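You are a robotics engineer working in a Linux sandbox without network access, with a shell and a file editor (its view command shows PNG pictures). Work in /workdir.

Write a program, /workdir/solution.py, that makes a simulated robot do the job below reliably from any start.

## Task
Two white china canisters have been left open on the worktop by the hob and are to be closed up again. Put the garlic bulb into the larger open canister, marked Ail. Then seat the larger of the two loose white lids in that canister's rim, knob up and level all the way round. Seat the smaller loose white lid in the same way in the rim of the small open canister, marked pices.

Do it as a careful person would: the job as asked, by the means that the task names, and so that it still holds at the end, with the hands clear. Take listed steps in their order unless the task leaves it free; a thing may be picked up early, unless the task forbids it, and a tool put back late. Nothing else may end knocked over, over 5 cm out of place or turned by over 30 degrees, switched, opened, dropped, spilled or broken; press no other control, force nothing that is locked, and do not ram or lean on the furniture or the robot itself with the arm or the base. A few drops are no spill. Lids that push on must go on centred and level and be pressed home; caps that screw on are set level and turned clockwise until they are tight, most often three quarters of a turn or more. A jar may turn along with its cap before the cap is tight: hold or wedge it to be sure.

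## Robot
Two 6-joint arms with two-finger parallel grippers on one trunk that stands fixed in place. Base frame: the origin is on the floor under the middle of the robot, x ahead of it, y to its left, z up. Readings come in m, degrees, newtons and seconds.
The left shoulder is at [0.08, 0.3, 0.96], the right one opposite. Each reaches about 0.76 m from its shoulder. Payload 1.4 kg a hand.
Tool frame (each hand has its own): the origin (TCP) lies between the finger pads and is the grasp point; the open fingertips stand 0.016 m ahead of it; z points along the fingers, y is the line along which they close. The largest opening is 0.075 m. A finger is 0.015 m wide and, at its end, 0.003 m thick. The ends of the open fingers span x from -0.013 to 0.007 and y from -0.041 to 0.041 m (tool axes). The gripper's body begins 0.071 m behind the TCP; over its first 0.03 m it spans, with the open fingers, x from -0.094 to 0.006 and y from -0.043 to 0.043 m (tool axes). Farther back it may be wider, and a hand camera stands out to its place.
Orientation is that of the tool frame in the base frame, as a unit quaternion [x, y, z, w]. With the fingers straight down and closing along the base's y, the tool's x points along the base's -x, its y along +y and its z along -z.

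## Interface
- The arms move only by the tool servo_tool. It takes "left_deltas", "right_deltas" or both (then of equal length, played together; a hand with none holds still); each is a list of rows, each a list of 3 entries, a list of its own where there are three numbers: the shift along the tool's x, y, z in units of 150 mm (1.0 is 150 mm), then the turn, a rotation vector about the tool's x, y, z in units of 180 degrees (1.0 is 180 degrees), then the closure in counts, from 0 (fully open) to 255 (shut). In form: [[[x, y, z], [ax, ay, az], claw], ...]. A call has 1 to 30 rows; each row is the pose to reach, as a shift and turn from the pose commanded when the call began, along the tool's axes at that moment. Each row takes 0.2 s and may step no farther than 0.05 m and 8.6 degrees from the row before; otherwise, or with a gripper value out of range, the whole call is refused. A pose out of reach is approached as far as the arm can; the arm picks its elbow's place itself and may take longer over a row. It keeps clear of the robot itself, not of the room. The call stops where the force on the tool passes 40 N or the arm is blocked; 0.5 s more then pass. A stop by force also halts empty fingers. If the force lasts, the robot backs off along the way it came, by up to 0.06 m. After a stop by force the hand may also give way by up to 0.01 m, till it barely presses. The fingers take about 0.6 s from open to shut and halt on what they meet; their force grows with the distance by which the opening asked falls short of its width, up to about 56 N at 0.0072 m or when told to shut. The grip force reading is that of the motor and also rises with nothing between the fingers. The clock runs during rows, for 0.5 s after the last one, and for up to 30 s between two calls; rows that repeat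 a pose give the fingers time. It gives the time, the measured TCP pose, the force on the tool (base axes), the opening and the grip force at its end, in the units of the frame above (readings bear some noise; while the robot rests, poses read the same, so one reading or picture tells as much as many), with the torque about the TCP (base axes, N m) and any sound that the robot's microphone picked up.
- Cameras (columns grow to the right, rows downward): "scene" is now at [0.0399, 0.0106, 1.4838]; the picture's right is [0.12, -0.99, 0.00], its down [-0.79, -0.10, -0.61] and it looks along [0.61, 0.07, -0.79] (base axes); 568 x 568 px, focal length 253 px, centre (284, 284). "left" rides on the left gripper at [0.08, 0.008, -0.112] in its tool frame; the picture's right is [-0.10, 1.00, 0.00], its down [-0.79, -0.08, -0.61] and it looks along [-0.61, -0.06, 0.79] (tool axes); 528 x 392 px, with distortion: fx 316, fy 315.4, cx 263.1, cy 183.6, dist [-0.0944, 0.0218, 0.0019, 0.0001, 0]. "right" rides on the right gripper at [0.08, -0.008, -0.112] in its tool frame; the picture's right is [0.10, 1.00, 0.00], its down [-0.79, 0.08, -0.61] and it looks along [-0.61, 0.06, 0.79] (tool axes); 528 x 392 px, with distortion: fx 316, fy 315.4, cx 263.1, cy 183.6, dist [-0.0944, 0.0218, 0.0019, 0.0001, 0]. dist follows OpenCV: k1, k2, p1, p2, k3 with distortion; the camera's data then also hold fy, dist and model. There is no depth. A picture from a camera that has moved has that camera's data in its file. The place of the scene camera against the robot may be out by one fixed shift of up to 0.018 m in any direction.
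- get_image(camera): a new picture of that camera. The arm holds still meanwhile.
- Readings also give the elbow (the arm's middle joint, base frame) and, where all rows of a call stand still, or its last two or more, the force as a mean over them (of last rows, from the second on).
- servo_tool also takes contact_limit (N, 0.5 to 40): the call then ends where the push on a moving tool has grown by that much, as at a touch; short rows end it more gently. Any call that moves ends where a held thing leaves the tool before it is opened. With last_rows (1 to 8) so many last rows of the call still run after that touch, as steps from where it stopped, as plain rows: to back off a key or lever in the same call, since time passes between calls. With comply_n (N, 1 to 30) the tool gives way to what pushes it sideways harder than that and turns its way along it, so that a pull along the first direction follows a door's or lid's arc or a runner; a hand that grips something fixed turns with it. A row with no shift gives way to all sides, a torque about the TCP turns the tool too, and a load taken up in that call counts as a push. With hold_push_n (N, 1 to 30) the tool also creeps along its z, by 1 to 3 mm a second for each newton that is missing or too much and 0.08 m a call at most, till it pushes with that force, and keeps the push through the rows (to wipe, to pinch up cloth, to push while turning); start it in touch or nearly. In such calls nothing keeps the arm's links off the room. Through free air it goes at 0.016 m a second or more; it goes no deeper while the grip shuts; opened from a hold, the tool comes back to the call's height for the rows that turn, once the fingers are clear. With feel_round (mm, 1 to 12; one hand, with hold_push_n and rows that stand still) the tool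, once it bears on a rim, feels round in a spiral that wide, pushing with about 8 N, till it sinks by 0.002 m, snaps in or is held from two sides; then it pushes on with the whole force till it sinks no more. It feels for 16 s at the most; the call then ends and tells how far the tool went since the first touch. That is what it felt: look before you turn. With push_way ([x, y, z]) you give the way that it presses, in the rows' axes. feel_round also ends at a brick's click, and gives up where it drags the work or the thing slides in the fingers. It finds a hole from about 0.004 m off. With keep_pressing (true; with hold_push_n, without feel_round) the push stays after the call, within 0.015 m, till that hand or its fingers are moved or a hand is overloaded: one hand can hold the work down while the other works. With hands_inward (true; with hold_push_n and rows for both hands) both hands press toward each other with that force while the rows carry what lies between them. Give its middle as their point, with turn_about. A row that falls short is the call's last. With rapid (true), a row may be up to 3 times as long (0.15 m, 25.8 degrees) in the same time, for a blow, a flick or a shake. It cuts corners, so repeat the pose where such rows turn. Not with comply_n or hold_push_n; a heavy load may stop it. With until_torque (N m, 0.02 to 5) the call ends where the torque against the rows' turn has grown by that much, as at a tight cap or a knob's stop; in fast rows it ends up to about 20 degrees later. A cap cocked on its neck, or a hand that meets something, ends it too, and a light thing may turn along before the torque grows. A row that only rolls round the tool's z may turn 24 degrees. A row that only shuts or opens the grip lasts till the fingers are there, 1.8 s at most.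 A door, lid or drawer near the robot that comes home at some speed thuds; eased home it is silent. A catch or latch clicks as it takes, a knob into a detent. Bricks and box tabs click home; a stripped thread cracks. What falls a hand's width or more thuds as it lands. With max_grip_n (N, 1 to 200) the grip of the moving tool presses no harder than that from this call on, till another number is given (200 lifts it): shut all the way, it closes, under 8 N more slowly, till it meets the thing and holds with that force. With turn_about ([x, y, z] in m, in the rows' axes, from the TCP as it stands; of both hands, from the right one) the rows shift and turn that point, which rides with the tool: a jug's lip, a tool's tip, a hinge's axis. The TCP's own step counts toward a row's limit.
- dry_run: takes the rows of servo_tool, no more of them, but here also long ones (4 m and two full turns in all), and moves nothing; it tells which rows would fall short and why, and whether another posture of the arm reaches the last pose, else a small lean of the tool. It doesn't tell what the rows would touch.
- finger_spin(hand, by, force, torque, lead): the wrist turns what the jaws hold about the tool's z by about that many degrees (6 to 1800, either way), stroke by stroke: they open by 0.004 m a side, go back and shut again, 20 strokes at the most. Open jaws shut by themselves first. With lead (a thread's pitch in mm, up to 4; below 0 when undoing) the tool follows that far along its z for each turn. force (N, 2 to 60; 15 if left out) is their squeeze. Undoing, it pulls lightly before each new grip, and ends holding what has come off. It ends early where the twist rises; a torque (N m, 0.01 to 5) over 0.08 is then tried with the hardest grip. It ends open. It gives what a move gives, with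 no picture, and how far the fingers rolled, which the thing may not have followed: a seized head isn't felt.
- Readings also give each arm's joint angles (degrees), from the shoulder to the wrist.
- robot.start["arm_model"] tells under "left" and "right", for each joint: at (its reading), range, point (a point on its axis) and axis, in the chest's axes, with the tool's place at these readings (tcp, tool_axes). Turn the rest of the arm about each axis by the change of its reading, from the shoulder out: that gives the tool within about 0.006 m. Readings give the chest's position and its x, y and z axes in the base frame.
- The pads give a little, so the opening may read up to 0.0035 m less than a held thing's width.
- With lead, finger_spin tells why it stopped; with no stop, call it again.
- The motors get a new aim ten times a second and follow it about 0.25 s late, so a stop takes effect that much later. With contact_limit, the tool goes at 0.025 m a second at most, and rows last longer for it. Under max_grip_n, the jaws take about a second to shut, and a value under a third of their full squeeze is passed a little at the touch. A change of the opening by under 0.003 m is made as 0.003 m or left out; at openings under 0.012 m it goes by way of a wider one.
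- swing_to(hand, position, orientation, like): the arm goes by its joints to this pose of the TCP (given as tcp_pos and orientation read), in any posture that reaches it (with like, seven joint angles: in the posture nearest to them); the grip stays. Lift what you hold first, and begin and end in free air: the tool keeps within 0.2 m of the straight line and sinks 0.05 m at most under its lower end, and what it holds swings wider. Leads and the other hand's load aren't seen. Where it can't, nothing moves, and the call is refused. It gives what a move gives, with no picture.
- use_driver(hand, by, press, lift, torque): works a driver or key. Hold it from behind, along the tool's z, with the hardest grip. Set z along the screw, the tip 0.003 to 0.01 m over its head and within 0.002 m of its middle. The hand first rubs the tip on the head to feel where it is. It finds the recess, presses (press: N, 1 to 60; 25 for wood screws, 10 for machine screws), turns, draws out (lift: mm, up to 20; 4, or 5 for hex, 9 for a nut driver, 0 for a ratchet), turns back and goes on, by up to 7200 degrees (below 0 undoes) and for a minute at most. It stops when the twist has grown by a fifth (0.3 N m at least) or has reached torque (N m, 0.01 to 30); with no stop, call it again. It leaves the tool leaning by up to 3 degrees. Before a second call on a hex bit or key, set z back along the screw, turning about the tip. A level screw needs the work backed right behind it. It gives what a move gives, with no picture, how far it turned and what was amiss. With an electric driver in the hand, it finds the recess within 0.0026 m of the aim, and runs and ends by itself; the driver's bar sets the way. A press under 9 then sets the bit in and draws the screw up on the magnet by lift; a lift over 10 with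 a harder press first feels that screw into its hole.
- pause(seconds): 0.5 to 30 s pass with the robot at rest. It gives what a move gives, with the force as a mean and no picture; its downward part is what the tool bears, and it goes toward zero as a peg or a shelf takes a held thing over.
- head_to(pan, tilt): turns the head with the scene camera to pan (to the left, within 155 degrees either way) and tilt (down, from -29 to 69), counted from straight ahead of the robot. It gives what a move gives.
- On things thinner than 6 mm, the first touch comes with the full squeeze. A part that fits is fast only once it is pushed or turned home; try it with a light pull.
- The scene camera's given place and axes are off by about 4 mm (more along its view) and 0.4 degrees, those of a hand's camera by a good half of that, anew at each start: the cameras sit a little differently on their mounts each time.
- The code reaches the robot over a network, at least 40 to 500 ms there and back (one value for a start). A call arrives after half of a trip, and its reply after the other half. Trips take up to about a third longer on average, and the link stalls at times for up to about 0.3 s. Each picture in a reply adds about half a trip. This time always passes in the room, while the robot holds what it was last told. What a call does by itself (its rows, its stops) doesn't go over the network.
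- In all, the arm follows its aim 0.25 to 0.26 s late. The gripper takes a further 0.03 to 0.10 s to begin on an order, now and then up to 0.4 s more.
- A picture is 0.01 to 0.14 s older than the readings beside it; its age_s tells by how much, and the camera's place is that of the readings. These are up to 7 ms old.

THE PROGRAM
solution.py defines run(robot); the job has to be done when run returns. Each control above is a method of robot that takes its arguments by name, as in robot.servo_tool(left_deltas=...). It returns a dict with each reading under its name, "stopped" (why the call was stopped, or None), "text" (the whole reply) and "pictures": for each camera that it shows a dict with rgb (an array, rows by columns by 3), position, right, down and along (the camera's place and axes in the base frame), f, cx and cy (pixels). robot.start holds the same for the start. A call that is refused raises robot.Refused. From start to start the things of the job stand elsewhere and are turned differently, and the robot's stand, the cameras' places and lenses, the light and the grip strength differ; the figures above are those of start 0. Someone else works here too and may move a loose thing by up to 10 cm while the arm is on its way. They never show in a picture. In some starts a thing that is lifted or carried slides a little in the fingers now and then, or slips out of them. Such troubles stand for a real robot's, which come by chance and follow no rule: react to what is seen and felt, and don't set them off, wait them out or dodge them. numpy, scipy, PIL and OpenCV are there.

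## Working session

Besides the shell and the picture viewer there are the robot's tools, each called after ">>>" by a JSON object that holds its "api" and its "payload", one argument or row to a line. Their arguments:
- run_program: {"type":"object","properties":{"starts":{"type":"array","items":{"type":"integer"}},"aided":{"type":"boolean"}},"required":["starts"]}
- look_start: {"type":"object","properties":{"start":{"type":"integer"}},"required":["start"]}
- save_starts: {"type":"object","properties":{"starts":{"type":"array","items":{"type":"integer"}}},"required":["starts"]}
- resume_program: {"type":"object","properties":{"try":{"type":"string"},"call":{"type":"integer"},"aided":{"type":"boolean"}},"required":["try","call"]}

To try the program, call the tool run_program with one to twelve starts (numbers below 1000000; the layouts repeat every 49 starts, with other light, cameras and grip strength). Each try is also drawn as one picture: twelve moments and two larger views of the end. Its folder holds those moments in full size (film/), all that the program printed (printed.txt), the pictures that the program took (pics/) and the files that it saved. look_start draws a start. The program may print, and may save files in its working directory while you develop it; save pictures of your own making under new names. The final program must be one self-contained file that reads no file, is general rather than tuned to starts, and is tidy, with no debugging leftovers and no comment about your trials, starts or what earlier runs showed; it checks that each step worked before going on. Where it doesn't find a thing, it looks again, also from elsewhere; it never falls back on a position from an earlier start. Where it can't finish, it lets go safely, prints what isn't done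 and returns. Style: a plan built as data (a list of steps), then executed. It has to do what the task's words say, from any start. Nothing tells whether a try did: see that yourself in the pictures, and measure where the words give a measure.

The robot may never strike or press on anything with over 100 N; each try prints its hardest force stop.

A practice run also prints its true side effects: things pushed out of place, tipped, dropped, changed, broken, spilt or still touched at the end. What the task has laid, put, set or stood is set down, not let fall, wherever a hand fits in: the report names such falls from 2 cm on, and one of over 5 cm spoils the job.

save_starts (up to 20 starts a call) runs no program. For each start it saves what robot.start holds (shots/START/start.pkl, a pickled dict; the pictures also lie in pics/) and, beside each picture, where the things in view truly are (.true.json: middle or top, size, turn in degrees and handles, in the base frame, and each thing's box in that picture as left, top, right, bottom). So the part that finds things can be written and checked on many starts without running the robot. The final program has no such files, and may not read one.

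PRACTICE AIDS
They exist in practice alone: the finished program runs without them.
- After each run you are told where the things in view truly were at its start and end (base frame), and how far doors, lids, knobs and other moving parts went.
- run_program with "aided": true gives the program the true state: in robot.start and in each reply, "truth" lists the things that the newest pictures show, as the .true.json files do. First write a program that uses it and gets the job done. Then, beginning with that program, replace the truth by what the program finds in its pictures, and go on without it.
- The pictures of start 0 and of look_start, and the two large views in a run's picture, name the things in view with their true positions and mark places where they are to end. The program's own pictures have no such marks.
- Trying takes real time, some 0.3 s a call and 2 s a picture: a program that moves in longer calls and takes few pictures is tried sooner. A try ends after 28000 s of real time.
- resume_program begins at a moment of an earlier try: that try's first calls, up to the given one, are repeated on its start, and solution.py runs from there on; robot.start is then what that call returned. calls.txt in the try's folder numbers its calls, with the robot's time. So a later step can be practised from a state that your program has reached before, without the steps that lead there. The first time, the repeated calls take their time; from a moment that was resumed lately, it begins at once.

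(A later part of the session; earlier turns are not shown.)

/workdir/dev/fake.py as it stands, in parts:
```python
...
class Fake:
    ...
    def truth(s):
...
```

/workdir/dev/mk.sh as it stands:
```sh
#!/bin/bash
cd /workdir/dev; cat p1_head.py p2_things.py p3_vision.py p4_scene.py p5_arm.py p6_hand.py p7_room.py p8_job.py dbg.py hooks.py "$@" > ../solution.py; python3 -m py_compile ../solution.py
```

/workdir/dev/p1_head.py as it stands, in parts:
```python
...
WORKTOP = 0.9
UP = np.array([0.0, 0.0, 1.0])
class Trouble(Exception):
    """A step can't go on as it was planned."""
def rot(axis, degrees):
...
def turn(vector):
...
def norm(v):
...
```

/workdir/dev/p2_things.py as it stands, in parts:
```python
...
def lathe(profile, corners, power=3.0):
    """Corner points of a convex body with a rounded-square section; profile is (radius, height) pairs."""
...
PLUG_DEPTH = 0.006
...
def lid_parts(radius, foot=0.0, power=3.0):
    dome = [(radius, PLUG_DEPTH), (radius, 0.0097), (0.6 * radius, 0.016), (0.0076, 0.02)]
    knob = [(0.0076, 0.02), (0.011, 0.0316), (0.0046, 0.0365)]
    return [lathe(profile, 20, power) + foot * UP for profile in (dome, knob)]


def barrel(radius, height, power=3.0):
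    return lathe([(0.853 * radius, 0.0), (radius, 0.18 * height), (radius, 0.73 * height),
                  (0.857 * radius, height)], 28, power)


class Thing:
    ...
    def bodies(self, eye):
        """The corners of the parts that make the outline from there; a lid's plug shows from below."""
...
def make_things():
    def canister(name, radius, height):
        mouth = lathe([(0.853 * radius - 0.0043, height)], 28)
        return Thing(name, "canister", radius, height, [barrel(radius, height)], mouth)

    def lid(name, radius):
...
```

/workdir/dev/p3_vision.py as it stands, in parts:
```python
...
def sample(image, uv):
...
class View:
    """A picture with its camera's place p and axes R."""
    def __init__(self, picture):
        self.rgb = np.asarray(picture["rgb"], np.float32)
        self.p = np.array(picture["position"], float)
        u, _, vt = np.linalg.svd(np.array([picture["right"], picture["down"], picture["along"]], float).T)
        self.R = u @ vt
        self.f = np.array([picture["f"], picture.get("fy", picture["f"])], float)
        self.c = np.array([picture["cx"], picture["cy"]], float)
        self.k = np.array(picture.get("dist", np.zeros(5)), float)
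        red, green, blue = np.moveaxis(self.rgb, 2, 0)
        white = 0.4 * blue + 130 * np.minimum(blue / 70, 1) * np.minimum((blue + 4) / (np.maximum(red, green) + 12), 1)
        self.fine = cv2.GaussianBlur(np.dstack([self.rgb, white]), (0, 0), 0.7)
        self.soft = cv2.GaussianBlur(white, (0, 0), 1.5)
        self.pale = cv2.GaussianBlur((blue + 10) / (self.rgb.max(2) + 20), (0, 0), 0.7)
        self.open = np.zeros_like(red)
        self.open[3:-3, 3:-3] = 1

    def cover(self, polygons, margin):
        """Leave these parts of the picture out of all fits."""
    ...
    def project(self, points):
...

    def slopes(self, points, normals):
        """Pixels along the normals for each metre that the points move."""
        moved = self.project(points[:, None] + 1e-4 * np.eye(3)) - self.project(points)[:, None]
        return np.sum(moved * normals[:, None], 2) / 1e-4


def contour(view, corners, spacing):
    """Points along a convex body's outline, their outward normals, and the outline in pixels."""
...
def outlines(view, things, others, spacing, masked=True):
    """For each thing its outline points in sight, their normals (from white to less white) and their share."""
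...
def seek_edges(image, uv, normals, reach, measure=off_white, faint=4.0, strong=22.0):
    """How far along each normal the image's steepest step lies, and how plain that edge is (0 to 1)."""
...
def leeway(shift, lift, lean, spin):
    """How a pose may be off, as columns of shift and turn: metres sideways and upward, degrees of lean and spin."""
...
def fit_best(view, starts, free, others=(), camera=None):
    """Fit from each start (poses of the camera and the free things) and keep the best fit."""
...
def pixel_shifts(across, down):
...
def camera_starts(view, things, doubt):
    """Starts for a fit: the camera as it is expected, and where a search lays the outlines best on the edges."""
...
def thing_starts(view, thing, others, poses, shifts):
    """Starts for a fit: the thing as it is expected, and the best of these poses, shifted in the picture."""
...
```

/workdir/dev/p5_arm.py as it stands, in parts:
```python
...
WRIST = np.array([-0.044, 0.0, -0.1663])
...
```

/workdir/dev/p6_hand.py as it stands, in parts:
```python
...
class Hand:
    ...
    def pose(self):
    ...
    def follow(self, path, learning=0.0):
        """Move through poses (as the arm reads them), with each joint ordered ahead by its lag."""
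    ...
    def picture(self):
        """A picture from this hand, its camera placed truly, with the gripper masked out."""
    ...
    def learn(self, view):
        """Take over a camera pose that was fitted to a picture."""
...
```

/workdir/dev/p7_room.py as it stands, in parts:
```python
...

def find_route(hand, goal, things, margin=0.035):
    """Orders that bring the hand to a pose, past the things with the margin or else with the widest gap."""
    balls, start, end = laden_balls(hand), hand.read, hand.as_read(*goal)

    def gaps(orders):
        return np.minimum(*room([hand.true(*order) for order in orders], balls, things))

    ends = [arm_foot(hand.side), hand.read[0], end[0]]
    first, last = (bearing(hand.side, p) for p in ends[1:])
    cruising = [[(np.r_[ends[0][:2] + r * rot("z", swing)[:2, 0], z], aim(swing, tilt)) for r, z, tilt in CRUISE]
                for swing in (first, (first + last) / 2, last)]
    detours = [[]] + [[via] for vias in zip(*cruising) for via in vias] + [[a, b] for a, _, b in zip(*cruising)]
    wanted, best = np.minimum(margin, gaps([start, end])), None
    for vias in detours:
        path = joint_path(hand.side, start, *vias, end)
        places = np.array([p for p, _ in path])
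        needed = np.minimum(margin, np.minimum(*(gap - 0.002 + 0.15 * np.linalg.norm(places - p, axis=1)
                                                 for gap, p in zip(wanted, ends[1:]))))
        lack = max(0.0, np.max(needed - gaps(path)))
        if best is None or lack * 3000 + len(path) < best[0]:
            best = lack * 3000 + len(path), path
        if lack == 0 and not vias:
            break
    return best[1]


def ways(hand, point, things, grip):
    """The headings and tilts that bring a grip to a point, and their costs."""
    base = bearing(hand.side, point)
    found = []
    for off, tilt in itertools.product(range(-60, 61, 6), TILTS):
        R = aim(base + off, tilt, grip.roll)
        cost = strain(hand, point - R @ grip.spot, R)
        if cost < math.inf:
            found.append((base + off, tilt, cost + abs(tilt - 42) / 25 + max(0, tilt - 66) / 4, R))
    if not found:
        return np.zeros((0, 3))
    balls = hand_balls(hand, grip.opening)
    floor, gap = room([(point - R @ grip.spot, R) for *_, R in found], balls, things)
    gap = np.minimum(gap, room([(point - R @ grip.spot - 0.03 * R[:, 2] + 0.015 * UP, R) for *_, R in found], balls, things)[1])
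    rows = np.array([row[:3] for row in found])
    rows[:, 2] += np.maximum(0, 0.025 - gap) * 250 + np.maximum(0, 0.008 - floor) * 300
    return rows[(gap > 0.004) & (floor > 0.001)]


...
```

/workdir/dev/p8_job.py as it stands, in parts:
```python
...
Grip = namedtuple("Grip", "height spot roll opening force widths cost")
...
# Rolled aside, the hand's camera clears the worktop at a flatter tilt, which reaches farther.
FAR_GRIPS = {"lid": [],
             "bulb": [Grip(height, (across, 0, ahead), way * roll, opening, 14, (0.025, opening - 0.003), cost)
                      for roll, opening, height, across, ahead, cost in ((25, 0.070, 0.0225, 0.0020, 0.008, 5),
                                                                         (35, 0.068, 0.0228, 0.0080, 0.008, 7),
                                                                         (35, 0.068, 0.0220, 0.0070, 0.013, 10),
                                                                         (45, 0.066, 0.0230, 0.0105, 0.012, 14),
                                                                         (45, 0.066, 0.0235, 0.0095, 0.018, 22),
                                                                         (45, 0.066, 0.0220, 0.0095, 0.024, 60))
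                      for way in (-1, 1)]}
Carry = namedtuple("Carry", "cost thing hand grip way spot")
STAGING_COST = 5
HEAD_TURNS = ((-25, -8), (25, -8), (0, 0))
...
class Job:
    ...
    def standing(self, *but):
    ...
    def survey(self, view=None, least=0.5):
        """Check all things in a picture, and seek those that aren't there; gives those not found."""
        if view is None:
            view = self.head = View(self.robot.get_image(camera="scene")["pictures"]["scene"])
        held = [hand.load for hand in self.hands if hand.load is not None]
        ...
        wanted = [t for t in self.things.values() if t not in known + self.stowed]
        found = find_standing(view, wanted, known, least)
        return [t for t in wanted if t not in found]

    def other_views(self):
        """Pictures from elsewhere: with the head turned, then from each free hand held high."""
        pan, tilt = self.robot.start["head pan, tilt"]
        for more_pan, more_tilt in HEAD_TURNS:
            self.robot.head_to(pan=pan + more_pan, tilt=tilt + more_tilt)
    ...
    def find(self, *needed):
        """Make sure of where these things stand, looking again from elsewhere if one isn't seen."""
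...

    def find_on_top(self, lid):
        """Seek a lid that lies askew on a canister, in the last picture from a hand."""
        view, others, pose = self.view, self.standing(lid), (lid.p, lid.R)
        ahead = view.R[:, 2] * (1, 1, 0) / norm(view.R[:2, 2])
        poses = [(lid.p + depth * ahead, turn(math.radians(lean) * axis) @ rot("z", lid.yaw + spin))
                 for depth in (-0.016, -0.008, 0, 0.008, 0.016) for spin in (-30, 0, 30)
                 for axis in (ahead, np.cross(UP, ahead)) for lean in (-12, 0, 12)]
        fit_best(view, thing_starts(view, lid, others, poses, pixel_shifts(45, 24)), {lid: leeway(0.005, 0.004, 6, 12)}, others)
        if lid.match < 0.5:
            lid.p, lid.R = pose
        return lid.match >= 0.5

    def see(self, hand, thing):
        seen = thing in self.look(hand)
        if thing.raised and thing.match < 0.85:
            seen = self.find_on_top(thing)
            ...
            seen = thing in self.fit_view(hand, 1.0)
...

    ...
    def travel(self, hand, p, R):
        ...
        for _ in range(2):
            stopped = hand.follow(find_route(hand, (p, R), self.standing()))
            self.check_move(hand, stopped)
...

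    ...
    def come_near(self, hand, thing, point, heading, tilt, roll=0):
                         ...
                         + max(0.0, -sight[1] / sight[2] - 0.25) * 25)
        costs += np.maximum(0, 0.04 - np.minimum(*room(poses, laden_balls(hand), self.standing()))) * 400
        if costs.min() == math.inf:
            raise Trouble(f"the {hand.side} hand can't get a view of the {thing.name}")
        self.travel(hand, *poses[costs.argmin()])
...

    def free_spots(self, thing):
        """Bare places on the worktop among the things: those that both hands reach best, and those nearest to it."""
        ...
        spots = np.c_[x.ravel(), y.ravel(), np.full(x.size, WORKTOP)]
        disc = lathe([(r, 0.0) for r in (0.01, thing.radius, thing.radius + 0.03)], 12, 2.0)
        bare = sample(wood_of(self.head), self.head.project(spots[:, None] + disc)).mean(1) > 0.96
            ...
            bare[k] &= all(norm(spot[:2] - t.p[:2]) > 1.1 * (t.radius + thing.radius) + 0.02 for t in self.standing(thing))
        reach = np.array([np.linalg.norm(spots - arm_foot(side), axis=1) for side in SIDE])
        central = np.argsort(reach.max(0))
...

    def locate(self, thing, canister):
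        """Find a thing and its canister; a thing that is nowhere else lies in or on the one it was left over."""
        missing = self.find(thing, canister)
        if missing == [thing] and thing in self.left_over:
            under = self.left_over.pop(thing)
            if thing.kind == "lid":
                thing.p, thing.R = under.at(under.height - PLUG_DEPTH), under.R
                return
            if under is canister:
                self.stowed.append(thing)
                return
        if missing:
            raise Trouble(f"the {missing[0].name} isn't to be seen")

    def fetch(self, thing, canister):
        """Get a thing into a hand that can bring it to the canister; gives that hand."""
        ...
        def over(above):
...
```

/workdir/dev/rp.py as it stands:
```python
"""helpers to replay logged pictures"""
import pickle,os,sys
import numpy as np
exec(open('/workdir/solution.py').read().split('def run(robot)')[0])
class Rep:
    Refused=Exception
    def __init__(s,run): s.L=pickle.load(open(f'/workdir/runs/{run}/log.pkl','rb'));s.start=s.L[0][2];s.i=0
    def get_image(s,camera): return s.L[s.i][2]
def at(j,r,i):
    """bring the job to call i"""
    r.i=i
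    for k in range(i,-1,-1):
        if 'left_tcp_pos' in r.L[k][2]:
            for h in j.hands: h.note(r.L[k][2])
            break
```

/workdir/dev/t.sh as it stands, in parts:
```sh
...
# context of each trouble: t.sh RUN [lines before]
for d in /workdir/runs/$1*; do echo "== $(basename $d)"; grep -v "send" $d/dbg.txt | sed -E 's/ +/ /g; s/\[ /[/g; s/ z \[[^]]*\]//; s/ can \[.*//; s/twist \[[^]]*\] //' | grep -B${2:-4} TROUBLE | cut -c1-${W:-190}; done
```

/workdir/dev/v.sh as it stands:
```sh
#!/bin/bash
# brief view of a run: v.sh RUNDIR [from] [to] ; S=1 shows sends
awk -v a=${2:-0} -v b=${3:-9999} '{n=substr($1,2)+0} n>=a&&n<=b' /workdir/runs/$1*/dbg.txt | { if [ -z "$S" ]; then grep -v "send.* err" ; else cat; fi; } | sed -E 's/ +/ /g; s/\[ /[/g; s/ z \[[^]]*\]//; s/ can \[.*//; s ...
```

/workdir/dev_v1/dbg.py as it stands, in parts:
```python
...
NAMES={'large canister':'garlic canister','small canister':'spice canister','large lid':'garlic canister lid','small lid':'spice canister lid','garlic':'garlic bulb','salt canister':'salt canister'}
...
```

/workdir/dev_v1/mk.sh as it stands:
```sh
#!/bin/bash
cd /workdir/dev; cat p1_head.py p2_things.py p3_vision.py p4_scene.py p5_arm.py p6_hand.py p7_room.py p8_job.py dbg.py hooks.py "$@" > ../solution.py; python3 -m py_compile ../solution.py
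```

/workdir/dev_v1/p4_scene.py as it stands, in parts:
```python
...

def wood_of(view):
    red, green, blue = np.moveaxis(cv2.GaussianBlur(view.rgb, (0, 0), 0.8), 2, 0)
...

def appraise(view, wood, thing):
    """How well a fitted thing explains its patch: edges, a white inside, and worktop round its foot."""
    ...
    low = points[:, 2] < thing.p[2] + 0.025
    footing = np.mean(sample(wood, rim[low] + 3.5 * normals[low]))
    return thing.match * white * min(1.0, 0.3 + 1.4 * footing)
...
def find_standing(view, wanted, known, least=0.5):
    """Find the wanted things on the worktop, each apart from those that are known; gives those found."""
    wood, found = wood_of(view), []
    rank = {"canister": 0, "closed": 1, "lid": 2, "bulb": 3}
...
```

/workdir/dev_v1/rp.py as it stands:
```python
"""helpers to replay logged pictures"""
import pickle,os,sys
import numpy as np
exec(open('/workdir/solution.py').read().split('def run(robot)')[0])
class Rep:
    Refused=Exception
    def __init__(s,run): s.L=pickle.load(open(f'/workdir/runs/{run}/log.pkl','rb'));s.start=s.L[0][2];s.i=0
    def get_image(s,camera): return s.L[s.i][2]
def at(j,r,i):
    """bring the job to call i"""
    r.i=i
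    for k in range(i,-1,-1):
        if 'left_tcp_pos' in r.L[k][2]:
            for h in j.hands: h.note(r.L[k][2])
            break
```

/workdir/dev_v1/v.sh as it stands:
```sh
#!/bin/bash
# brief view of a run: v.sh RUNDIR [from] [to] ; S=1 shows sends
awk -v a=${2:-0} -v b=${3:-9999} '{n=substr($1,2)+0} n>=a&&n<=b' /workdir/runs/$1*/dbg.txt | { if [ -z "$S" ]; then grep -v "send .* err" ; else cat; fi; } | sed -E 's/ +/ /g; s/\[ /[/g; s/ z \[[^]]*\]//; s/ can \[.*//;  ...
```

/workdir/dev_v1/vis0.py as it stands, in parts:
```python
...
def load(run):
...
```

```bash
cd /workdir/dev; cat > cal1.py <<'E'
"""fit cameras to the truth on logged hand pictures, store them"""
exec(open('/workdir/dev/rp.py').read());exec(open('/workdir/dev/dbg.py').read())
import glob
out=[]
for run in sys.argv[2:]:
    r=Rep(run);j=Job(r);truth={}
    for i,(n,k,rep) in enumerate(r.L):
        for x in rep.get('truth',[]): truth[x['name']]=x
        if n!='get_image' or k['camera']=='scene': continue
        at(j,r,i);h=j.hands[k['camera']=='right'];now={x['name']:x for x in rep['truth']}
        held=h.opening<0.03 or (0.045<h.opening<0.06 and now.get('garlic bulb',{}).get('centre',[0,0,0])[2]>.935)
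        v=h.picture();T=[];O=[]
        for name,t in j.things.items():
            x=now.get(NAMES[name])
            if x is None: continue
            t.p=np.array(x['centre'])-(0,0,.0185 if t.kind=='lid' else 0);t.R=rot('z',x['yaw'])
            if t.kind!='lid': t.p[2]=x['foot_top_z'][0]
            elif abs(t.p[2]-.9)<.0015: t.p[2]=.9
            if x['tilt']>0 or t.kind=='bulb' or (held and norm(t.p-h.read[0])<.07): v.cover([contour(v,b,9)[2] for b in t.bodies(v.p)],25 if held else 6)
            else: T.append(t)
        if not T: continue
        d=h.doubt
        cam=d*leeway(.01,.01,2.5,2.5),h.pose[0]+h.pose[1]@WRIST,v.p,v.R
        fit_best(v,camera_starts(v,T,d),{t:leeway(.0004,.0003,0,.4) for t in T},(),cam)
        if any(t.match>.6 and t.shown>.1 for t in T):
            h.learn(v);out.append((run,i,v.p,v.R,np.packbits(v.open>.5),[(t.name,now[NAMES[t.name]],t.p,t.R,t.match,t.shown) for t in T]))
    print(run,len(out),flush=True)
pickle.dump(out,open(sys.argv[1],'wb'))
E
export OMP_NUM_THREADS=1; (python3 cal1.py /tmp/ca.pkl 021_start24 021_start39 021_start5 022_start15 022_start2 022_start27 022_start8 024_start34 &  python3 cal1.py /tmp/cb.pkl 026_start{0,1,3,4,6,7,9} 020_start24; wait) 2>&1 | tail -20
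```

```text
026_start1 53
021_start39 63
026_start3 90
021_start5 96
026_start4 116
022_start15 121
026_start6 154
022_start2 145
026_start7 184
022_start27 180
026_start9 210
Traceback (most recent call last):
  File "/workdir/dev/cal1.py", line 6, in <module>
    r=Rep(run);j=Job(r);truth={}
                 ~~~^^^
  File "<string>", line 908, in __init__
  File "<string>", line 585, in __init__
KeyError: 'left'
022_start8 222
024_start34 254
```

```bash
cd /workdir/dev; cat > cal2.py <<'E'
"""regress shape corrections on the edge offsets"""
exec(open('/workdir/dev/rp.py').read())
np.set_printoptions(precision=2,suppress=True,linewidth=170)
D=sum((pickle.load(open(f,'rb')) for f in sys.argv[1:]),[])
K=make_things()
def basis(t,P):
    """displacements (n,3,k) in the thing's frame, and names"""
    rad=P*(1,1,0);r=np.linalg.norm(rad,axis=1,keepdims=True)+1e-9;u=rad/r;z=P[:,2];th=np.arctan2(P[:,1],P[:,0]);B={}
    if t.kind=='lid':
        knob=(z>.0205)[:,None];dome=~knob;R=t.radius;rr=r/R
        B['r']=u*rr*dome;B['asp']=u*rr*dome*np.cos(2*th)[:,None];B['c4']=u*rr*dome*np.cos(4*th)[:,None];B['c8']=u*rr*dome*np.cos(8*th)[:,None]
        for nm,zs in (('z6',(0,.006,.0097)),('z10',(.006,.0097,.016)),('z16',(.0097,.016,.02)),('z20',(.016,.02,.0316)),('z32',(.02,.0316,.0365)),('z36',(.0316,.0365,.04))):
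            B[nm]=np.interp(z,zs,(0,1,0))[:,None]*UP
        for nm,zs in (('k20',(.016,.02,.0316)),('k32',(.02,.0316,.0365))):
            B[nm]=np.interp(z,zs,(0,1,0))[:,None]*u*knob
        B['kc4']=u*knob*np.cos(4*th)[:,None]
    elif t.kind=='canister':
        H=t.height;zs=np.array([0,.09,.18,.45,.73,.865,1])*H
        mouth=((np.abs(P[:,0])**3+np.abs(P[:,1])**3)**(1/3)<.853*t.radius-.003)&(z>.99*H);mouth=mouth[:,None]
        for k in range(len(zs)): B['r%d'%round(zs[k]/H*100)]=np.interp(z,zs,np.eye(len(zs))[k])[:,None]*u*~mouth
        B['mouth']=u*mouth;B['top']=(z>.99*H)[:,None]*UP
        B['c4']=u*np.cos(4*th)[:,None];B['c8']=u*np.cos(8*th)[:,None];B['asp']=u*np.cos(2*th)[:,None]
    else:
        B['r']=u*r/.05;B['h']=z[:,None]/.11*UP
    return B
names=[(n,k) for n,t in K.items() if t.kind!='bulb' for k in basis(t,np.ones((1,3)))]
runs=sorted({d[0] for d in D});N=len(names)+len(runs);recs=[];cur=None
for run,i,p,R,mask,TT in D:
    if run!=cur: L=Rep(run).L;cur=run
    v=View(L[i][2]['pictures'][L[i][1]['camera']]);v.p,v.R=p,R;v.open=np.unpackbits(mask)[:v.open.size].reshape(v.open.shape).astype(np.float32)
    T=[]
    for n,x,tp,tR,m,s in TT: t=K[n];t.p,t.R,t.match,t.x=tp,tR,m,x;T.append(t)
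    A=[];C=[];y=[];w=[]
    for t,(P,Nr,_) in outlines(v,T,(),3).items():
        if t.match<.55: continue
        off,plain=seek_edges(v.fine,v.project(P),Nr,3.0);sl=v.slopes(P,Nr)*1e-3
        a=np.zeros((len(P),N));c=np.zeros((len(P),6+4*len(T)))
        for k,b in basis(t,(P-t.p)@t.R).items(): a[:,names.index((t.name,k))]=np.sum((b@t.R.T)*sl,1)
        a[:,len(names)+runs.index(run)]=1
        c[:,:6]=np.c_[sl,np.cross(P-v.p,sl)*10];k=6+4*T.index(t);c[:,k:k+3]=sl;c[:,k+3]=np.cross(P-t.p,sl)[:,2]*17.5
        true=np.r_[t.x['centre'][:2],t.p[2]];off=off+sl@(t.p-true)*1000
        A.append(a);C.append(c);y.append(off);w.append(plain)
    if A: recs.append([np.concatenate(x) for x in (A,C,y,w)]+[np.r_[np.full(6,1/15**2),np.tile([1/.3**2,1/.3**2,1/.15**2,1/.3**2],len(T))]])
x=np.zeros(N);cs=[np.zeros(r[1].shape[1]) for r in recs]
for it in range(6):
    H=np.eye(N)/1.0**2;g=np.zeros(N);keep=[];res=[]
    for (A,C,y,w,pr),c in zip(recs,cs):
        e=y-A@x-C@c;W=w/(1+(e/(.6 if it>1 else 1.5))**2)/.5**2/10;res.append(e[w>.5])
        M=np.linalg.inv(C.T@(C*W[:,None])+np.diag(pr));AC=A.T@(C*W[:,None]);cy=C.T@(W*y)
        H+=A.T@(A*W[:,None])-AC@M@AC.T;g+=A.T@(W*y)-AC@M@cy;keep.append((M,AC,cy))
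    x=np.linalg.solve(H,g);cs=[M@(cy-AC.T@x) for M,AC,cy in keep];print('mad',np.median(np.abs(np.concatenate(res))))
sd=np.sqrt(np.diag(np.linalg.inv(H)))
for n in K:
    print(n,' '.join('%s %.2f(%.2f)'%(k,x[i],sd[i]) for i,(m,k) in enumerate(names) if m==n))
print(dict(zip(runs,x[len(names):].round(2).tolist())))
E
export OMP_NUM_THREADS=1; (python3 cal1.py /tmp/cb.pkl 026_start{0,1,3,4} & python3 cal1.py /tmp/cc.pkl 026_start{6,7,9}; wait) >/dev/null; python3 cal2.py /tmp/c[abc].pkl
```

```text
mad 0.2975663274088516
mad 0.23408868140599245
mad 0.23371413102573782
mad 0.2246744140077097
mad 0.22086684259674888
mad 0.21946030163673177
large canister r0 0.07(0.09) r9 -0.47(0.10) r18 -0.35(0.07) r45 0.18(0.06) r73 0.22(0.05) r86 0.09(0.05) r100 -0.58(0.05) mouth 0.01(0.06) top 0.39(0.08) c4 0.02(0.03) c8 -0.02(0.02) asp 0.02(0.04)
small canister r0 -0.14(0.09) r9 -0.48(0.08) r18 -0.43(0.06) r45 -0.05(0.05) r73 -0.02(0.05) r86 -0.04(0.05) r100 -0.60(0.05) mouth 0.56(0.08) top 0.61(0.07) c4 -0.09(0.03) c8 0.02(0.02) asp -0.02(0.03)
large lid r -0.00(0.04) asp 0.01(0.03) c4 0.03(0.02) c8 -0.00(0.02) z6 -0.18(0.07) z10 0.09(0.06) z16 0.24(0.07) z20 -0.14(0.11) z32 0.20(0.09) z36 0.08(0.08) k20 -0.32(0.10) k32 -0.03(0.06) kc4 -0.02(0.05)
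small lid r 0.05(0.05) asp -0.01(0.04) c4 0.01(0.03) c8 0.01(0.03) z6 -0.32(0.08) z10 0.11(0.09) z16 0.30(0.09) z20 -0.22(0.11) z32 0.25(0.10) z36 0.10(0.09) k20 -0.41(0.08) k32 -0.04(0.05) kc4 0.03(0.04)
garlic 
salt canister r -0.10(0.04) h -0.35(0.07)
{'021_start24': 0.14, '021_start39': 0.16, '021_start5': 0.09, '022_start15': 0.06, '022_start2': 0.04, '022_start27': 0.01, '022_start8': 0.13, '024_start34': 0.07, '026_start0': 0.08, '026_start1': 0.09, '026_start3': 0.11, '026_start4': 0.08, '026_start6': 0.22, '026_start7': 0.12, '026_start9': 0.07}
```

```bash
cd /workdir; W=250 S=1 dev/v.sh 026_start3 40 70 | grep -v send-miss; W=250 S=1 dev/v.sh 026_start6 92 102 | grep -v send-miss; python3 - <<'E'
import pickle
for run,idx in (('026_start3',(45,60)),('026_start6',(98,)),('026_start7',(110,))):
    L=pickle.load(open(f'/workdir/runs/{run}/log.pkl','rb'))
    for i in idx:
        r=L[i][2];print(run,i,r['stopped'],'|',[l for l in r['text'].split('\n') if 'sound' in l.lower() or 'thud' in l],r['left_tcp_pos'],r['right_tcp_pos'])
E
```

```text
[40 104s] send right 7 err spare 67 q4 7 F [-4.6 -4. 0.7] op 48.1 
[41 104s] look right sc:0.76/0.52 ll:0.92/0.69 sl:0.65/1.00 shift [8.1 11.4 1.4] tilt 56 s69 
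[42 108s] send right 5 err spare 67 q4 7 F [-0.5 0.7 0.6] op 17.0 {'max_grip_n': 25}
[43 110s] send right 8 err spare 58 q4 15 F [-0.3 -0.5 -2.7] op 17.0 
[44 110s] look right sc:0.97/0.12 sl:0.73/1.00 shift [8.4 11.7 0.4] tilt 56 s60 LOAD 0.88 0.82 grip [1.4 0. 2.2] lean 0.5 yaw 37 TRUE [0.509, 0.121, 0.953] yaw -142 tilt 1
[44 110s] PUT [22.3 62. ] tilt now 56
[45 114s] send right 17 stopped in row 7 (right hand): the held thing left the tool; the comma err spare 48 q4 50 F [0.6 0.1 0. ] op 0.0 
[45 114s] TROUBLE the large lid slipped out of the right hand
[46 116s] send right 3 err spare 91 q4 33 F [0. -0.4 -0.3] op 49.8 
[47 118s] send right 9 err spare 78 q4 42 F [4.5 2.3 2.6] op 49.8 
[48 123s] send right 21 err spare 127 q4 68 F [0.7 1. -0.8] op 74.8 
[49 123s] survey lc(638,-10,17)0.84 sc(628,244,53)0.89 ll(456,60,36)0.97 sl(489,323,33)0.96 sc(832,-21,0)0.79
[49 123s] PLAN large lid cost 2.9 right grip 2/0 way [42.3 56. ] off bearing 0 off axis 7 None
[50 129s] send right 20 err spare 217 q4 -1 F [0.8 -0.5 1.8] op 74.8 
[51 129s] look right lc:0.69/0.58 sc:0.86/0.84 ll:0.94/0.89 sl:0.86/1.00 shift [9. 10.4 2.6] tilt 56 s213 
[52 133s] send right 8 err spare 168 q4 1 F [-3.3 -3.7 -0.3] op 74.8 
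[53 133s] look right lc:0.80/0.41 sc:0.87/0.83 ll:0.93/0.92 sl:0.86/1.00 shift [8.7 10.6 2.2] tilt 56 s168 
[54 136s] send right 1 err spare 168 q4 1 F [-1.2 -0.7 0.5] op 47.9 
[55 138s] send right 7 err spare 160 q4 -5 F [-2.9 -2.2 0.1] op 47.9 
[56 139s] send right 2 err spare 163 q4 -5 F [2.6 2.2 0.4] op 47.9 
[57 140s] send right 3 err spare 164 q4 -4 F [5.5 2.6 -0.5] op 47.9 
[58 140s] look right lc:0.70/0.30 sc:0.84/0.64 ll:0.88/0.74 sl:0.76/1.00 shift [8.5 10.9 1.5] tilt 56 s160 
[59 144s] send right 5 err spare 164 q4 -4 F [0.5 0.2 0.5] op 16.8 {'max_grip_n': 25}
[60 147s] send right 8 stopped in row 8 (right hand): the held thing left the tool; the comma err spare 148 q4 4 F [-0.9 -1.3 -1.5] op 0.0 
[60 147s] TROUBLE the large lid slipped out of the right hand
[61 148s] send right 3 err spare 145 q4 5 F [-0.2 -1.1 -0.4] op 50.0 
[62 151s] send right 9 err spare 144 q4 13 F [3. 3. 0.8] op 50.0 
[63 156s] send right 22 err spare 125 q4 68 F [0.6 1.2 -2.3] op 75.0 
[64 156s] survey lc(636,-9,17)0.84 sc(628,243,53)0.89 ll(448,57,30)0.96 sl(488,321,33)0.96 sc(832,-21,0)0.79
[64 156s] PLAN large lid cost 2.8 right grip 2/0 way [36.6 56. ] off bearing -6 off axis 7 None
[65 162s] send right 20 err spare 221 q4 -0 F [1. -0.3 1.7] op 75.0 
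[66 162s] look right lc:0.79/0.56 sc:0.75/0.87 ll?:0.05/0.93 sl:0.85/1.00 sc:0.94/0.24 shift [8.1 10.6 1.7] tilt 56 s217 
[66 162s] TROUBLE the right hand doesn't see the large lid where it was
[67 165s] send right 3 err spare 221 q4 -0 F [0.1 -0.9 1.7] op 75.0 
[68 167s] send right 9 err spare 209 q4 10 F [1.9 2.6 1. ] op 75.0 
[69 172s] send right 19 err spare 125 q4 68 F [0.3 0.9 -2.3] op 75.0 
[70 172s] survey lc(637,-9,17)0.84 sc(628,243,53)0.89 ll(449,136,34)0.97 sl(488,320,33)0.96 sc(832,-21,-0)0.79
[70 172s] PLAN large lid cost 2.7 right grip 2/0 way [42.3 56. ] off bearing -6 off axis 8 None
[92 211s] send left 7 err spare 125 q4 16 F [-0.8 1. 0.9] op 47.9 
[93 212s] send left 2 err spare 123 q4 16 F [-2.8 2. 0.4] op 47.9 
[94 212s] look left lc:0.88/0.53 sl:0.67/1.00 sc:0.95/0.38 shift [-23.1 -11. 6.2] tilt 56 s125 
[95 216s] send left 5 err spare 123 q4 16 F [-1.9 0.3 0.6] op 16.0 {'max_grip_n': 25}
[96 218s] send left 7 err spare 110 q4 25 F [-0.9 -0.8 -4.4] op 16.0 
[97 218s] look left lc:0.77/0.91 sc:0.90/0.36 shift [-23.8 -11.5 6.2] tilt 56 s113 LOAD 0.74 0.74 grip [1.4 0. 3.6] lean 0.6 yaw -5 TRUE [0.466, 0.012, 0.957] yaw -96 tilt 0
[97 218s] PUT [-15.5 65. ] tilt now 56
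[98 220s] send left 16 stopped in row 7 (left hand): the held thing left the tool; the comman err spare 45 q4 43 F [-0.3 0.4 -0.5] op 0.0 
[98 220s] TROUBLE the small lid slipped out of the left hand
[99 222s] send left 3 err spare 87 q4 31 F [-0.3 -0.3 -0.2] op 49.8 
[100 224s] send left 8 err spare 81 q4 39 F [3.8 -2. 1.5] op 49.8 
[101 228s] send left 17 err spare 118 q4 66 F [2.7 -0.2 3.5] op 74.8 
[102 228s] survey lc(657,-187,12)0.87 sc(675,66,51)0.90 sl(479,19,4)0.98 sc(891,-146,0)0.92
[102 228s] PLAN small lid cost 5.0 left grip 2/0 way [-63.9 56. ] off bearing -30 off axis 22 None
026_start3 45 stopped in row 7 (right hand): the held thing left the tool; the commanded pose is now the measured one | [] [0.3203, 0.3413, 1.0957] [0.4171, 0.033, 1.0658]
026_start3 60 stopped in row 8 (right hand): the held thing left the tool; the commanded pose is now the measured one | [] [0.3203, 0.3413, 1.0957] [0.4387, 0.0506, 0.967]
026_start6 98 stopped in row 7 (left hand): the held thing left the tool; the commanded pose is now the measured one | [] [0.5051, 0.0462, 0.9909] [0.3343, -0.3469, 1.0956]
026_start7 110 stopped in row 8 (left hand): the held thing left the tool; the commanded pose is now the measured one | [] [0.6902, 0.0803, 1.0854] [0.3387, -0.3535, 1.1011]
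```

```bash
cd /workdir/dev; python3 - <<'E'
s=open('p2_things.py').read()
s=s.replace('''    dome = [(radius, PLUG_DEPTH), (radius, 0.0097), (0.6 * radius, 0.016), (0.0076, 0.02)]
    knob = [(0.0076, 0.02), (0.011, 0.0316), (0.0046, 0.0365)]''','''    dome = [(radius, 0.0058), (radius, 0.0098), (0.6 * radius, 0.0163), (0.0072, 0.0198)]
    knob = [(0.0072, 0.0198), (0.011, 0.0318), (0.0046, 0.0366)]''')
s=s.replace('''    return lathe([(0.853 * radius, 0.0), (radius, 0.18 * height), (radius, 0.73 * height),
                  (0.857 * radius, height)], 28, power)''','''    profile = np.array([(0.852, 0.0), (0.991, 0.18), (1.001, 0.45), (1.002, 0.73), (0.9285, 0.865), (0.844, 1.005)])
    return lathe(profile * (radius, height), 28, power)''')
s=s.replace("lathe([(0.853 * radius - 0.0043, height)], 28)","lathe([(0.82 * radius - 0.0025, 1.005 * height)], 28)")
open('p2_things.py','w').write(s)

s=open('p8_job.py').read()
a=s.index('FAR_GRIPS = ');b=s.index('Carry = ')
s=s[:a]+'''FAR_GRIPS = {"lid": [],
             "bulb": [Grip(height, (across, 0, ahead), way * roll, opening, 14, (0.025, opening - 0.003), cost)
                      for roll, opening, height, across, ahead, cost in ((25, 0.070, 0.0225, 0.0020, 0.008, 5),
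                                                                         (35, 0.068, 0.0228, 0.0080, 0.008, 7),
                                                                         (35, 0.068, 0.0222, 0.0073, 0.011, 11),
                                                                         (45, 0.066, 0.0244, 0.0105, 0.008, 13),
                                                                         (45, 0.066, 0.0248, 0.0095, 0.011, 18),
                                                                         (45, 0.066, 0.0242, 0.0095, 0.014, 30),
                                                                         (45, 0.066, 0.0235, 0.0095, 0.017, 60))
                      for way in (-1, 1)]}
'''+s[b:]
a=s.index('    def find_on_top');b=s.index('    def see(')
s=s[:a]+'''    def find_on_top(self, lid):
        """Seek a lid askew on a canister in the last picture from a hand, and keep that if it fits clearly better."""
        view, others, before = self.view, self.standing(lid), (lid.p, lid.R, lid.match)
        ahead = view.R[:, 2] * (1, 1, 0) / norm(view.R[:2, 2])
        poses = [(lid.p + depth * ahead, turn(math.radians(lean) * axis) @ rot("z", lid.yaw + spin))
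                 for depth in (-0.016, -0.008, 0, 0.008, 0.016) for spin in (-30, 0, 30)
                 for axis in (ahead, np.cross(UP, ahead)) for lean in (-12, 0, 12)]
        starts = thing_starts(view, lid, others, poses, pixel_shifts(45, 24))
        fit_best(view, starts, {lid: leeway(0.005, 0.004, 6, 12)}, others)
        if lid.match < max(0.5, before[2] + 0.08):
            lid.p, lid.R, lid.match = before
        return lid.match >= 0.5

'''+s[b:]
a=s.index('    def locate');b=s.index('    def fetch')
s=s[:a]+'''    def locate(self, thing, canister):
        """Find a thing and its canister; a thing that shows nowhere else lies in or on the one it was left over."""
        under = self.left_over.pop(thing, None)
        missing = self.find(thing, canister)
        if under is not None and canister not in missing and (missing or self.head.lines_up(thing, under)):
            if thing.kind == "lid":
                thing.p, thing.R = under.at(under.height - PLUG_DEPTH), under.R
                return
            if under is canister and missing:
                self.stowed.append(thing)
                return
        if missing:
            raise Trouble(f"the {missing[0].name} isn't to be seen")

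'''+s[b:]
s=s.replace('''    def free_spots(self, thing):''','''    def among_things(self, points, margin):
        """Which points lie between the places of the things, or no farther outside than the margin."""
        places = [t.p for t in self.things.values() if t.p is not None] + [hand.taken_from for hand in self.hands]
        hull = cv2.convexHull(np.array([p[:2] for p in places if p is not None], np.float32))
        return np.array([cv2.pointPolygonTest(hull, point[:2].tolist(), True) > -margin for point in points])

    def bare(self, points, radius):
        """Under which points the head sees bare worktop all round."""
        disc = lathe([(share * radius, WORKTOP) for share in (0.15, 0.6, 1.0)], 12, 2.0)
        return sample(self.head.wood, self.head.project(points[:, None] * (1, 1, 0) + disc)).mean(1) > 0.96

    def past_edge(self, hand, poses):
        """For each pose, whether the hand would hold a load beyond the worktop."""
        points = np.array([p for p, _ in poses])
        return ~(self.among_things(points, 0.015) | self.bare(points, 0.04)) & (hand.load is not None)

    def free_spots(self, thing):''')
a=s.index('        disc = lathe([(r, 0.0) for r in (0.01');b=s.index('        reach = np.array([np.linalg.norm(spots')
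s=s[:a]+'''        bare = self.bare(spots, thing.radius + 0.03) & self.among_things(spots, 0.06)
        for other in self.standing(thing):
            bare &= np.linalg.norm((spots - other.p)[:, :2], axis=1) > 1.1 * (other.radius + thing.radius) + 0.02
'''+s[b:]
s=s.replace("hand.follow(find_route(hand, (p, R), self.standing()))","hand.follow(find_route(hand, (p, R), self.standing(), self.past_edge))")
s=s.replace('''self.standing()))) * 400
''','''self.standing()))) * 400
        costs += 2 * self.past_edge(hand, poses)
''')
open('p8_job.py','w').write(s)

s=open('p7_room.py').read()
s=s.replace("def find_route(hand, goal, things, margin=0.035):","def find_route(hand, goal, things, past_edge, margin=0.035):")
s=s.replace('''        if best is None or lack * 3000 + len(path) < best[0]:
            best = lack * 3000 + len(path), path
        if lack == 0 and not vias:''','''        cost = lack * 3000 + 1.5 * past_edge(hand, path).sum() + len(path)
        if best is None or cost < best[0]:
            best = cost, path
        if cost == len(path) and not vias:''')
open('p7_room.py','w').write(s)

s=open('p3_vision.py').read()
s=s.replace('''        self.open = np.zeros_like(red)
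''','''        red, green, blue = np.moveaxis(cv2.GaussianBlur(self.rgb, (0, 0), 0.8), 2, 0)
        self.wood = ((red > 90) & (blue < 0.8 * red) & (green > 0.55 * red) & (green < 1.03 * red)).astype(np.float32)
        self.open = np.zeros_like(red)
''')
s=s.replace('''    def slopes(self''','''    def lines_up(self, thing, canister):
        """Whether a thing is seen right past the top of a canister."""
        sight = (thing.at(thing.height / 2) - self.p) / norm(thing.at(thing.height / 2) - self.p)
        return norm(np.cross(sight, canister.at(canister.height + 0.01) - self.p)) < canister.radius

    def slopes(self''')
open('p3_vision.py','w').write(s)
s=open('p4_scene.py').read()
a=s.index('def wood_of');b=s.index('def appraise')
s=s[:a]+s[b:]
s=s.replace("def appraise(view, wood, thing)","def appraise(view, thing)").replace("sample(wood,","sample(view.wood,").replace("    wood, found = wood_of(view), []","    found = []").replace("appraise(view, wood, thing)","appraise(view, thing)")
open('p4_scene.py','w').write(s)
E
grep -n "wood_of" *.py; ./mk.sh; python3 /tmp/reach3.py | tail -9 | cut -c1-120; OMP_NUM_THREADS=1 python3 fake.py 3 | tail -20
```

```text
fake.py:72:                w=M['wood_of'](M['View'](s.st['pictures']['scene']));im[cv2.morphologyEx(w,cv2.MORPH_CLOSE,np.ones((45,45)))<.5]=(40,40,45)
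35 (0.0073, 0, 0.011) (np.float64(0.742), array([-12. ,  68. ,   8.2])) finger 2.5 cam 2.8 [array([ -3.8, -32.6,  10. ])
-45 (0.0105, 0, 0.008) (np.float64(0.742), array([12. , 68. ,  8.2])) finger 1.1 cam 4.0 [array([ 15.5, -15.2,  52.1]), 
45 (0.0105, 0, 0.008) (np.float64(0.752), array([-12. ,  72. ,   8.9])) finger 1.1 cam 5.4 [array([ -0.9, -31.5,   8.7])
-45 (0.0095, 0, 0.011) (np.float64(0.744), array([12. , 68. ,  7.6])) finger 2.0 cam 4.9 [array([ 12.4, -15.9,  52.9]), 
45 (0.0095, 0, 0.011) (np.float64(0.76), array([-12. ,  74. ,   9.5])) finger 1.6 cam 1.3 [array([ -3.4, -30.8,   9.2]),
-45 (0.0095, 0, 0.014) (np.float64(0.748), array([12. , 68. ,  8.1])) finger 2.5 cam 5.4 [array([  9.7, -15.9,  53.5]), 
45 (0.0095, 0, 0.014) (np.float64(0.764), array([-12.,  74.,  10.])) finger 1.9 cam 1.6 [array([ -6.3, -30.8,   9.5]), a
-45 (0.0095, 0, 0.017) (np.float64(0.75), array([12. , 68. ,  7.7])) finger 2.9 cam 5.9 [array([  6.9, -15.9,  53.9]), a
45 (0.0095, 0, 0.017) (np.float64(0.766), array([-12. ,  74. ,   9.6])) finger 2.0 cam 1.7 [array([ -9.2, -30.8,   9.6])multiprocessing.pool.RemoteTraceback: 
"""
Traceback (most recent call last):
  File "/workdir/dev/fake.py", line 85, in one
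    F=Fake(n,M0);t=time.process_time();o=io.StringIO()
  File "/workdir/dev/fake.py", line 19, in __init__
    s.start=dict(st);s.start.pop('truth',0);s.start['pictures']=dict(st['pictures'],scene=s.get_image('scene')['pictures']['scene'])
                                                                                          ~~~~~~~~~~~^^^^^^^^^
  File "/workdir/dev/fake.py", line 72, in get_image
    w=M['wood_of'](M['View'](s.st['pictures']['scene']));im[cv2.morphologyEx(w,cv2.MORPH_CLOSE,np.ones((45,45)))<.5]=(40,40,45)
      ~^^^^^^^^^^^
KeyError: 'wood_of'
"""

The above exception was the direct cause of the following exception:

Traceback (most recent call last):
  File "/workdir/dev/fake.py", line 95, in <module>
    for r in P.imap(one,[int(a) for a in sys.argv[1:]]): print(r,flush=True)
             ~~~~~~^^^^^^^^^^^^^^^^^^^^^^^^^^^^^^^^^^^^
KeyError: 'wood_of'
```

```bash
cd /workdir/dev; python3 - <<'E'
s=open('p8_job.py').read()
a=s.index('    def locate');b=s.index('    def fetch')
s=s[:a]+'''    def locate(self, thing, canister):
        """Find a thing and its canister; a thing that is nowhere else lies in or on the one it was left over."""
        missing = self.find(thing, canister)
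        if missing == [thing] and thing in self.left_over:
            under = self.left_over.pop(thing)
            if thing.kind == "lid":
                thing.p, thing.R = under.at(under.height - PLUG_DEPTH), under.R
                return
            if under is canister:
                self.stowed.append(thing)
                return
        if missing:
            raise Trouble(f"the {missing[0].name} isn't to be seen")

'''+s[b:]
s=s.replace('''        found = find_standing(view, wanted, known, least)
        return [t for t in wanted if t not in found]
''','''        found = find_standing(view, wanted, known, least)
        for thing, under in self.left_over.items():
            if thing in found and view.lines_up(thing, under):
                found.remove(thing)
                thing.p = None
        return [t for t in wanted if t not in found]
''')
open('p8_job.py','w').write(s)
s=open('fake.py').read()
s=s.replace("M['wood_of'](M['View'](s.st['pictures']['scene']))","M['View'](s.st['pictures']['scene']).wood")
open('fake.py','w').write(s)
E
./mk.sh; OMP_NUM_THREADS=1 python3 fake.py 3 40 | tail -20
cat > r.sh <<'E'
#!/bin/bash
# summary of runs: r.sh PREFIX
for d in /workdir/runs/$1*; do python3 - $d <<'P'
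import sys,re
d=sys.argv[1];L=open(d+'/dbg.txt').read().split('\n');out=[];last=None
for l in L:
    l=re.sub(r' +',' ',l).replace('[ ','[')
    if 'REL' in l: last=re.sub(r'.*REL est ','',re.sub(r' can \[.*','',l))
    elif 'PLAN' in l or 'TROUBLE' in l:
        if last: out.append('      '+last);last=None
        m=re.sub(r' off axis.*?(None|\(array.*)',lambda m:'' if m.group(1)=='None' else ' STAGE',l.replace('PLAN ','').replace(' off bearing',' ob'))
        if not out or m.split('] ',1)[1]!=out[-1].split('] ',1)[-1]: out.append(m[:130])
if last: out.append('      '+last)
print('==',d.split('/')[-1]);print('\n'.join(out))
P
done
E
chmod +x r.sh
```

```text
3 cpu 22 t 141 calls 86 g 2 L 1/-0 l 1/0 {'top': -0.02, 'fall garlic': 0.094} 
40 cpu 42 t 175 calls 108 g 8 L 0/-0 l 0/-1 {'fall garlic': 0.095} 
```

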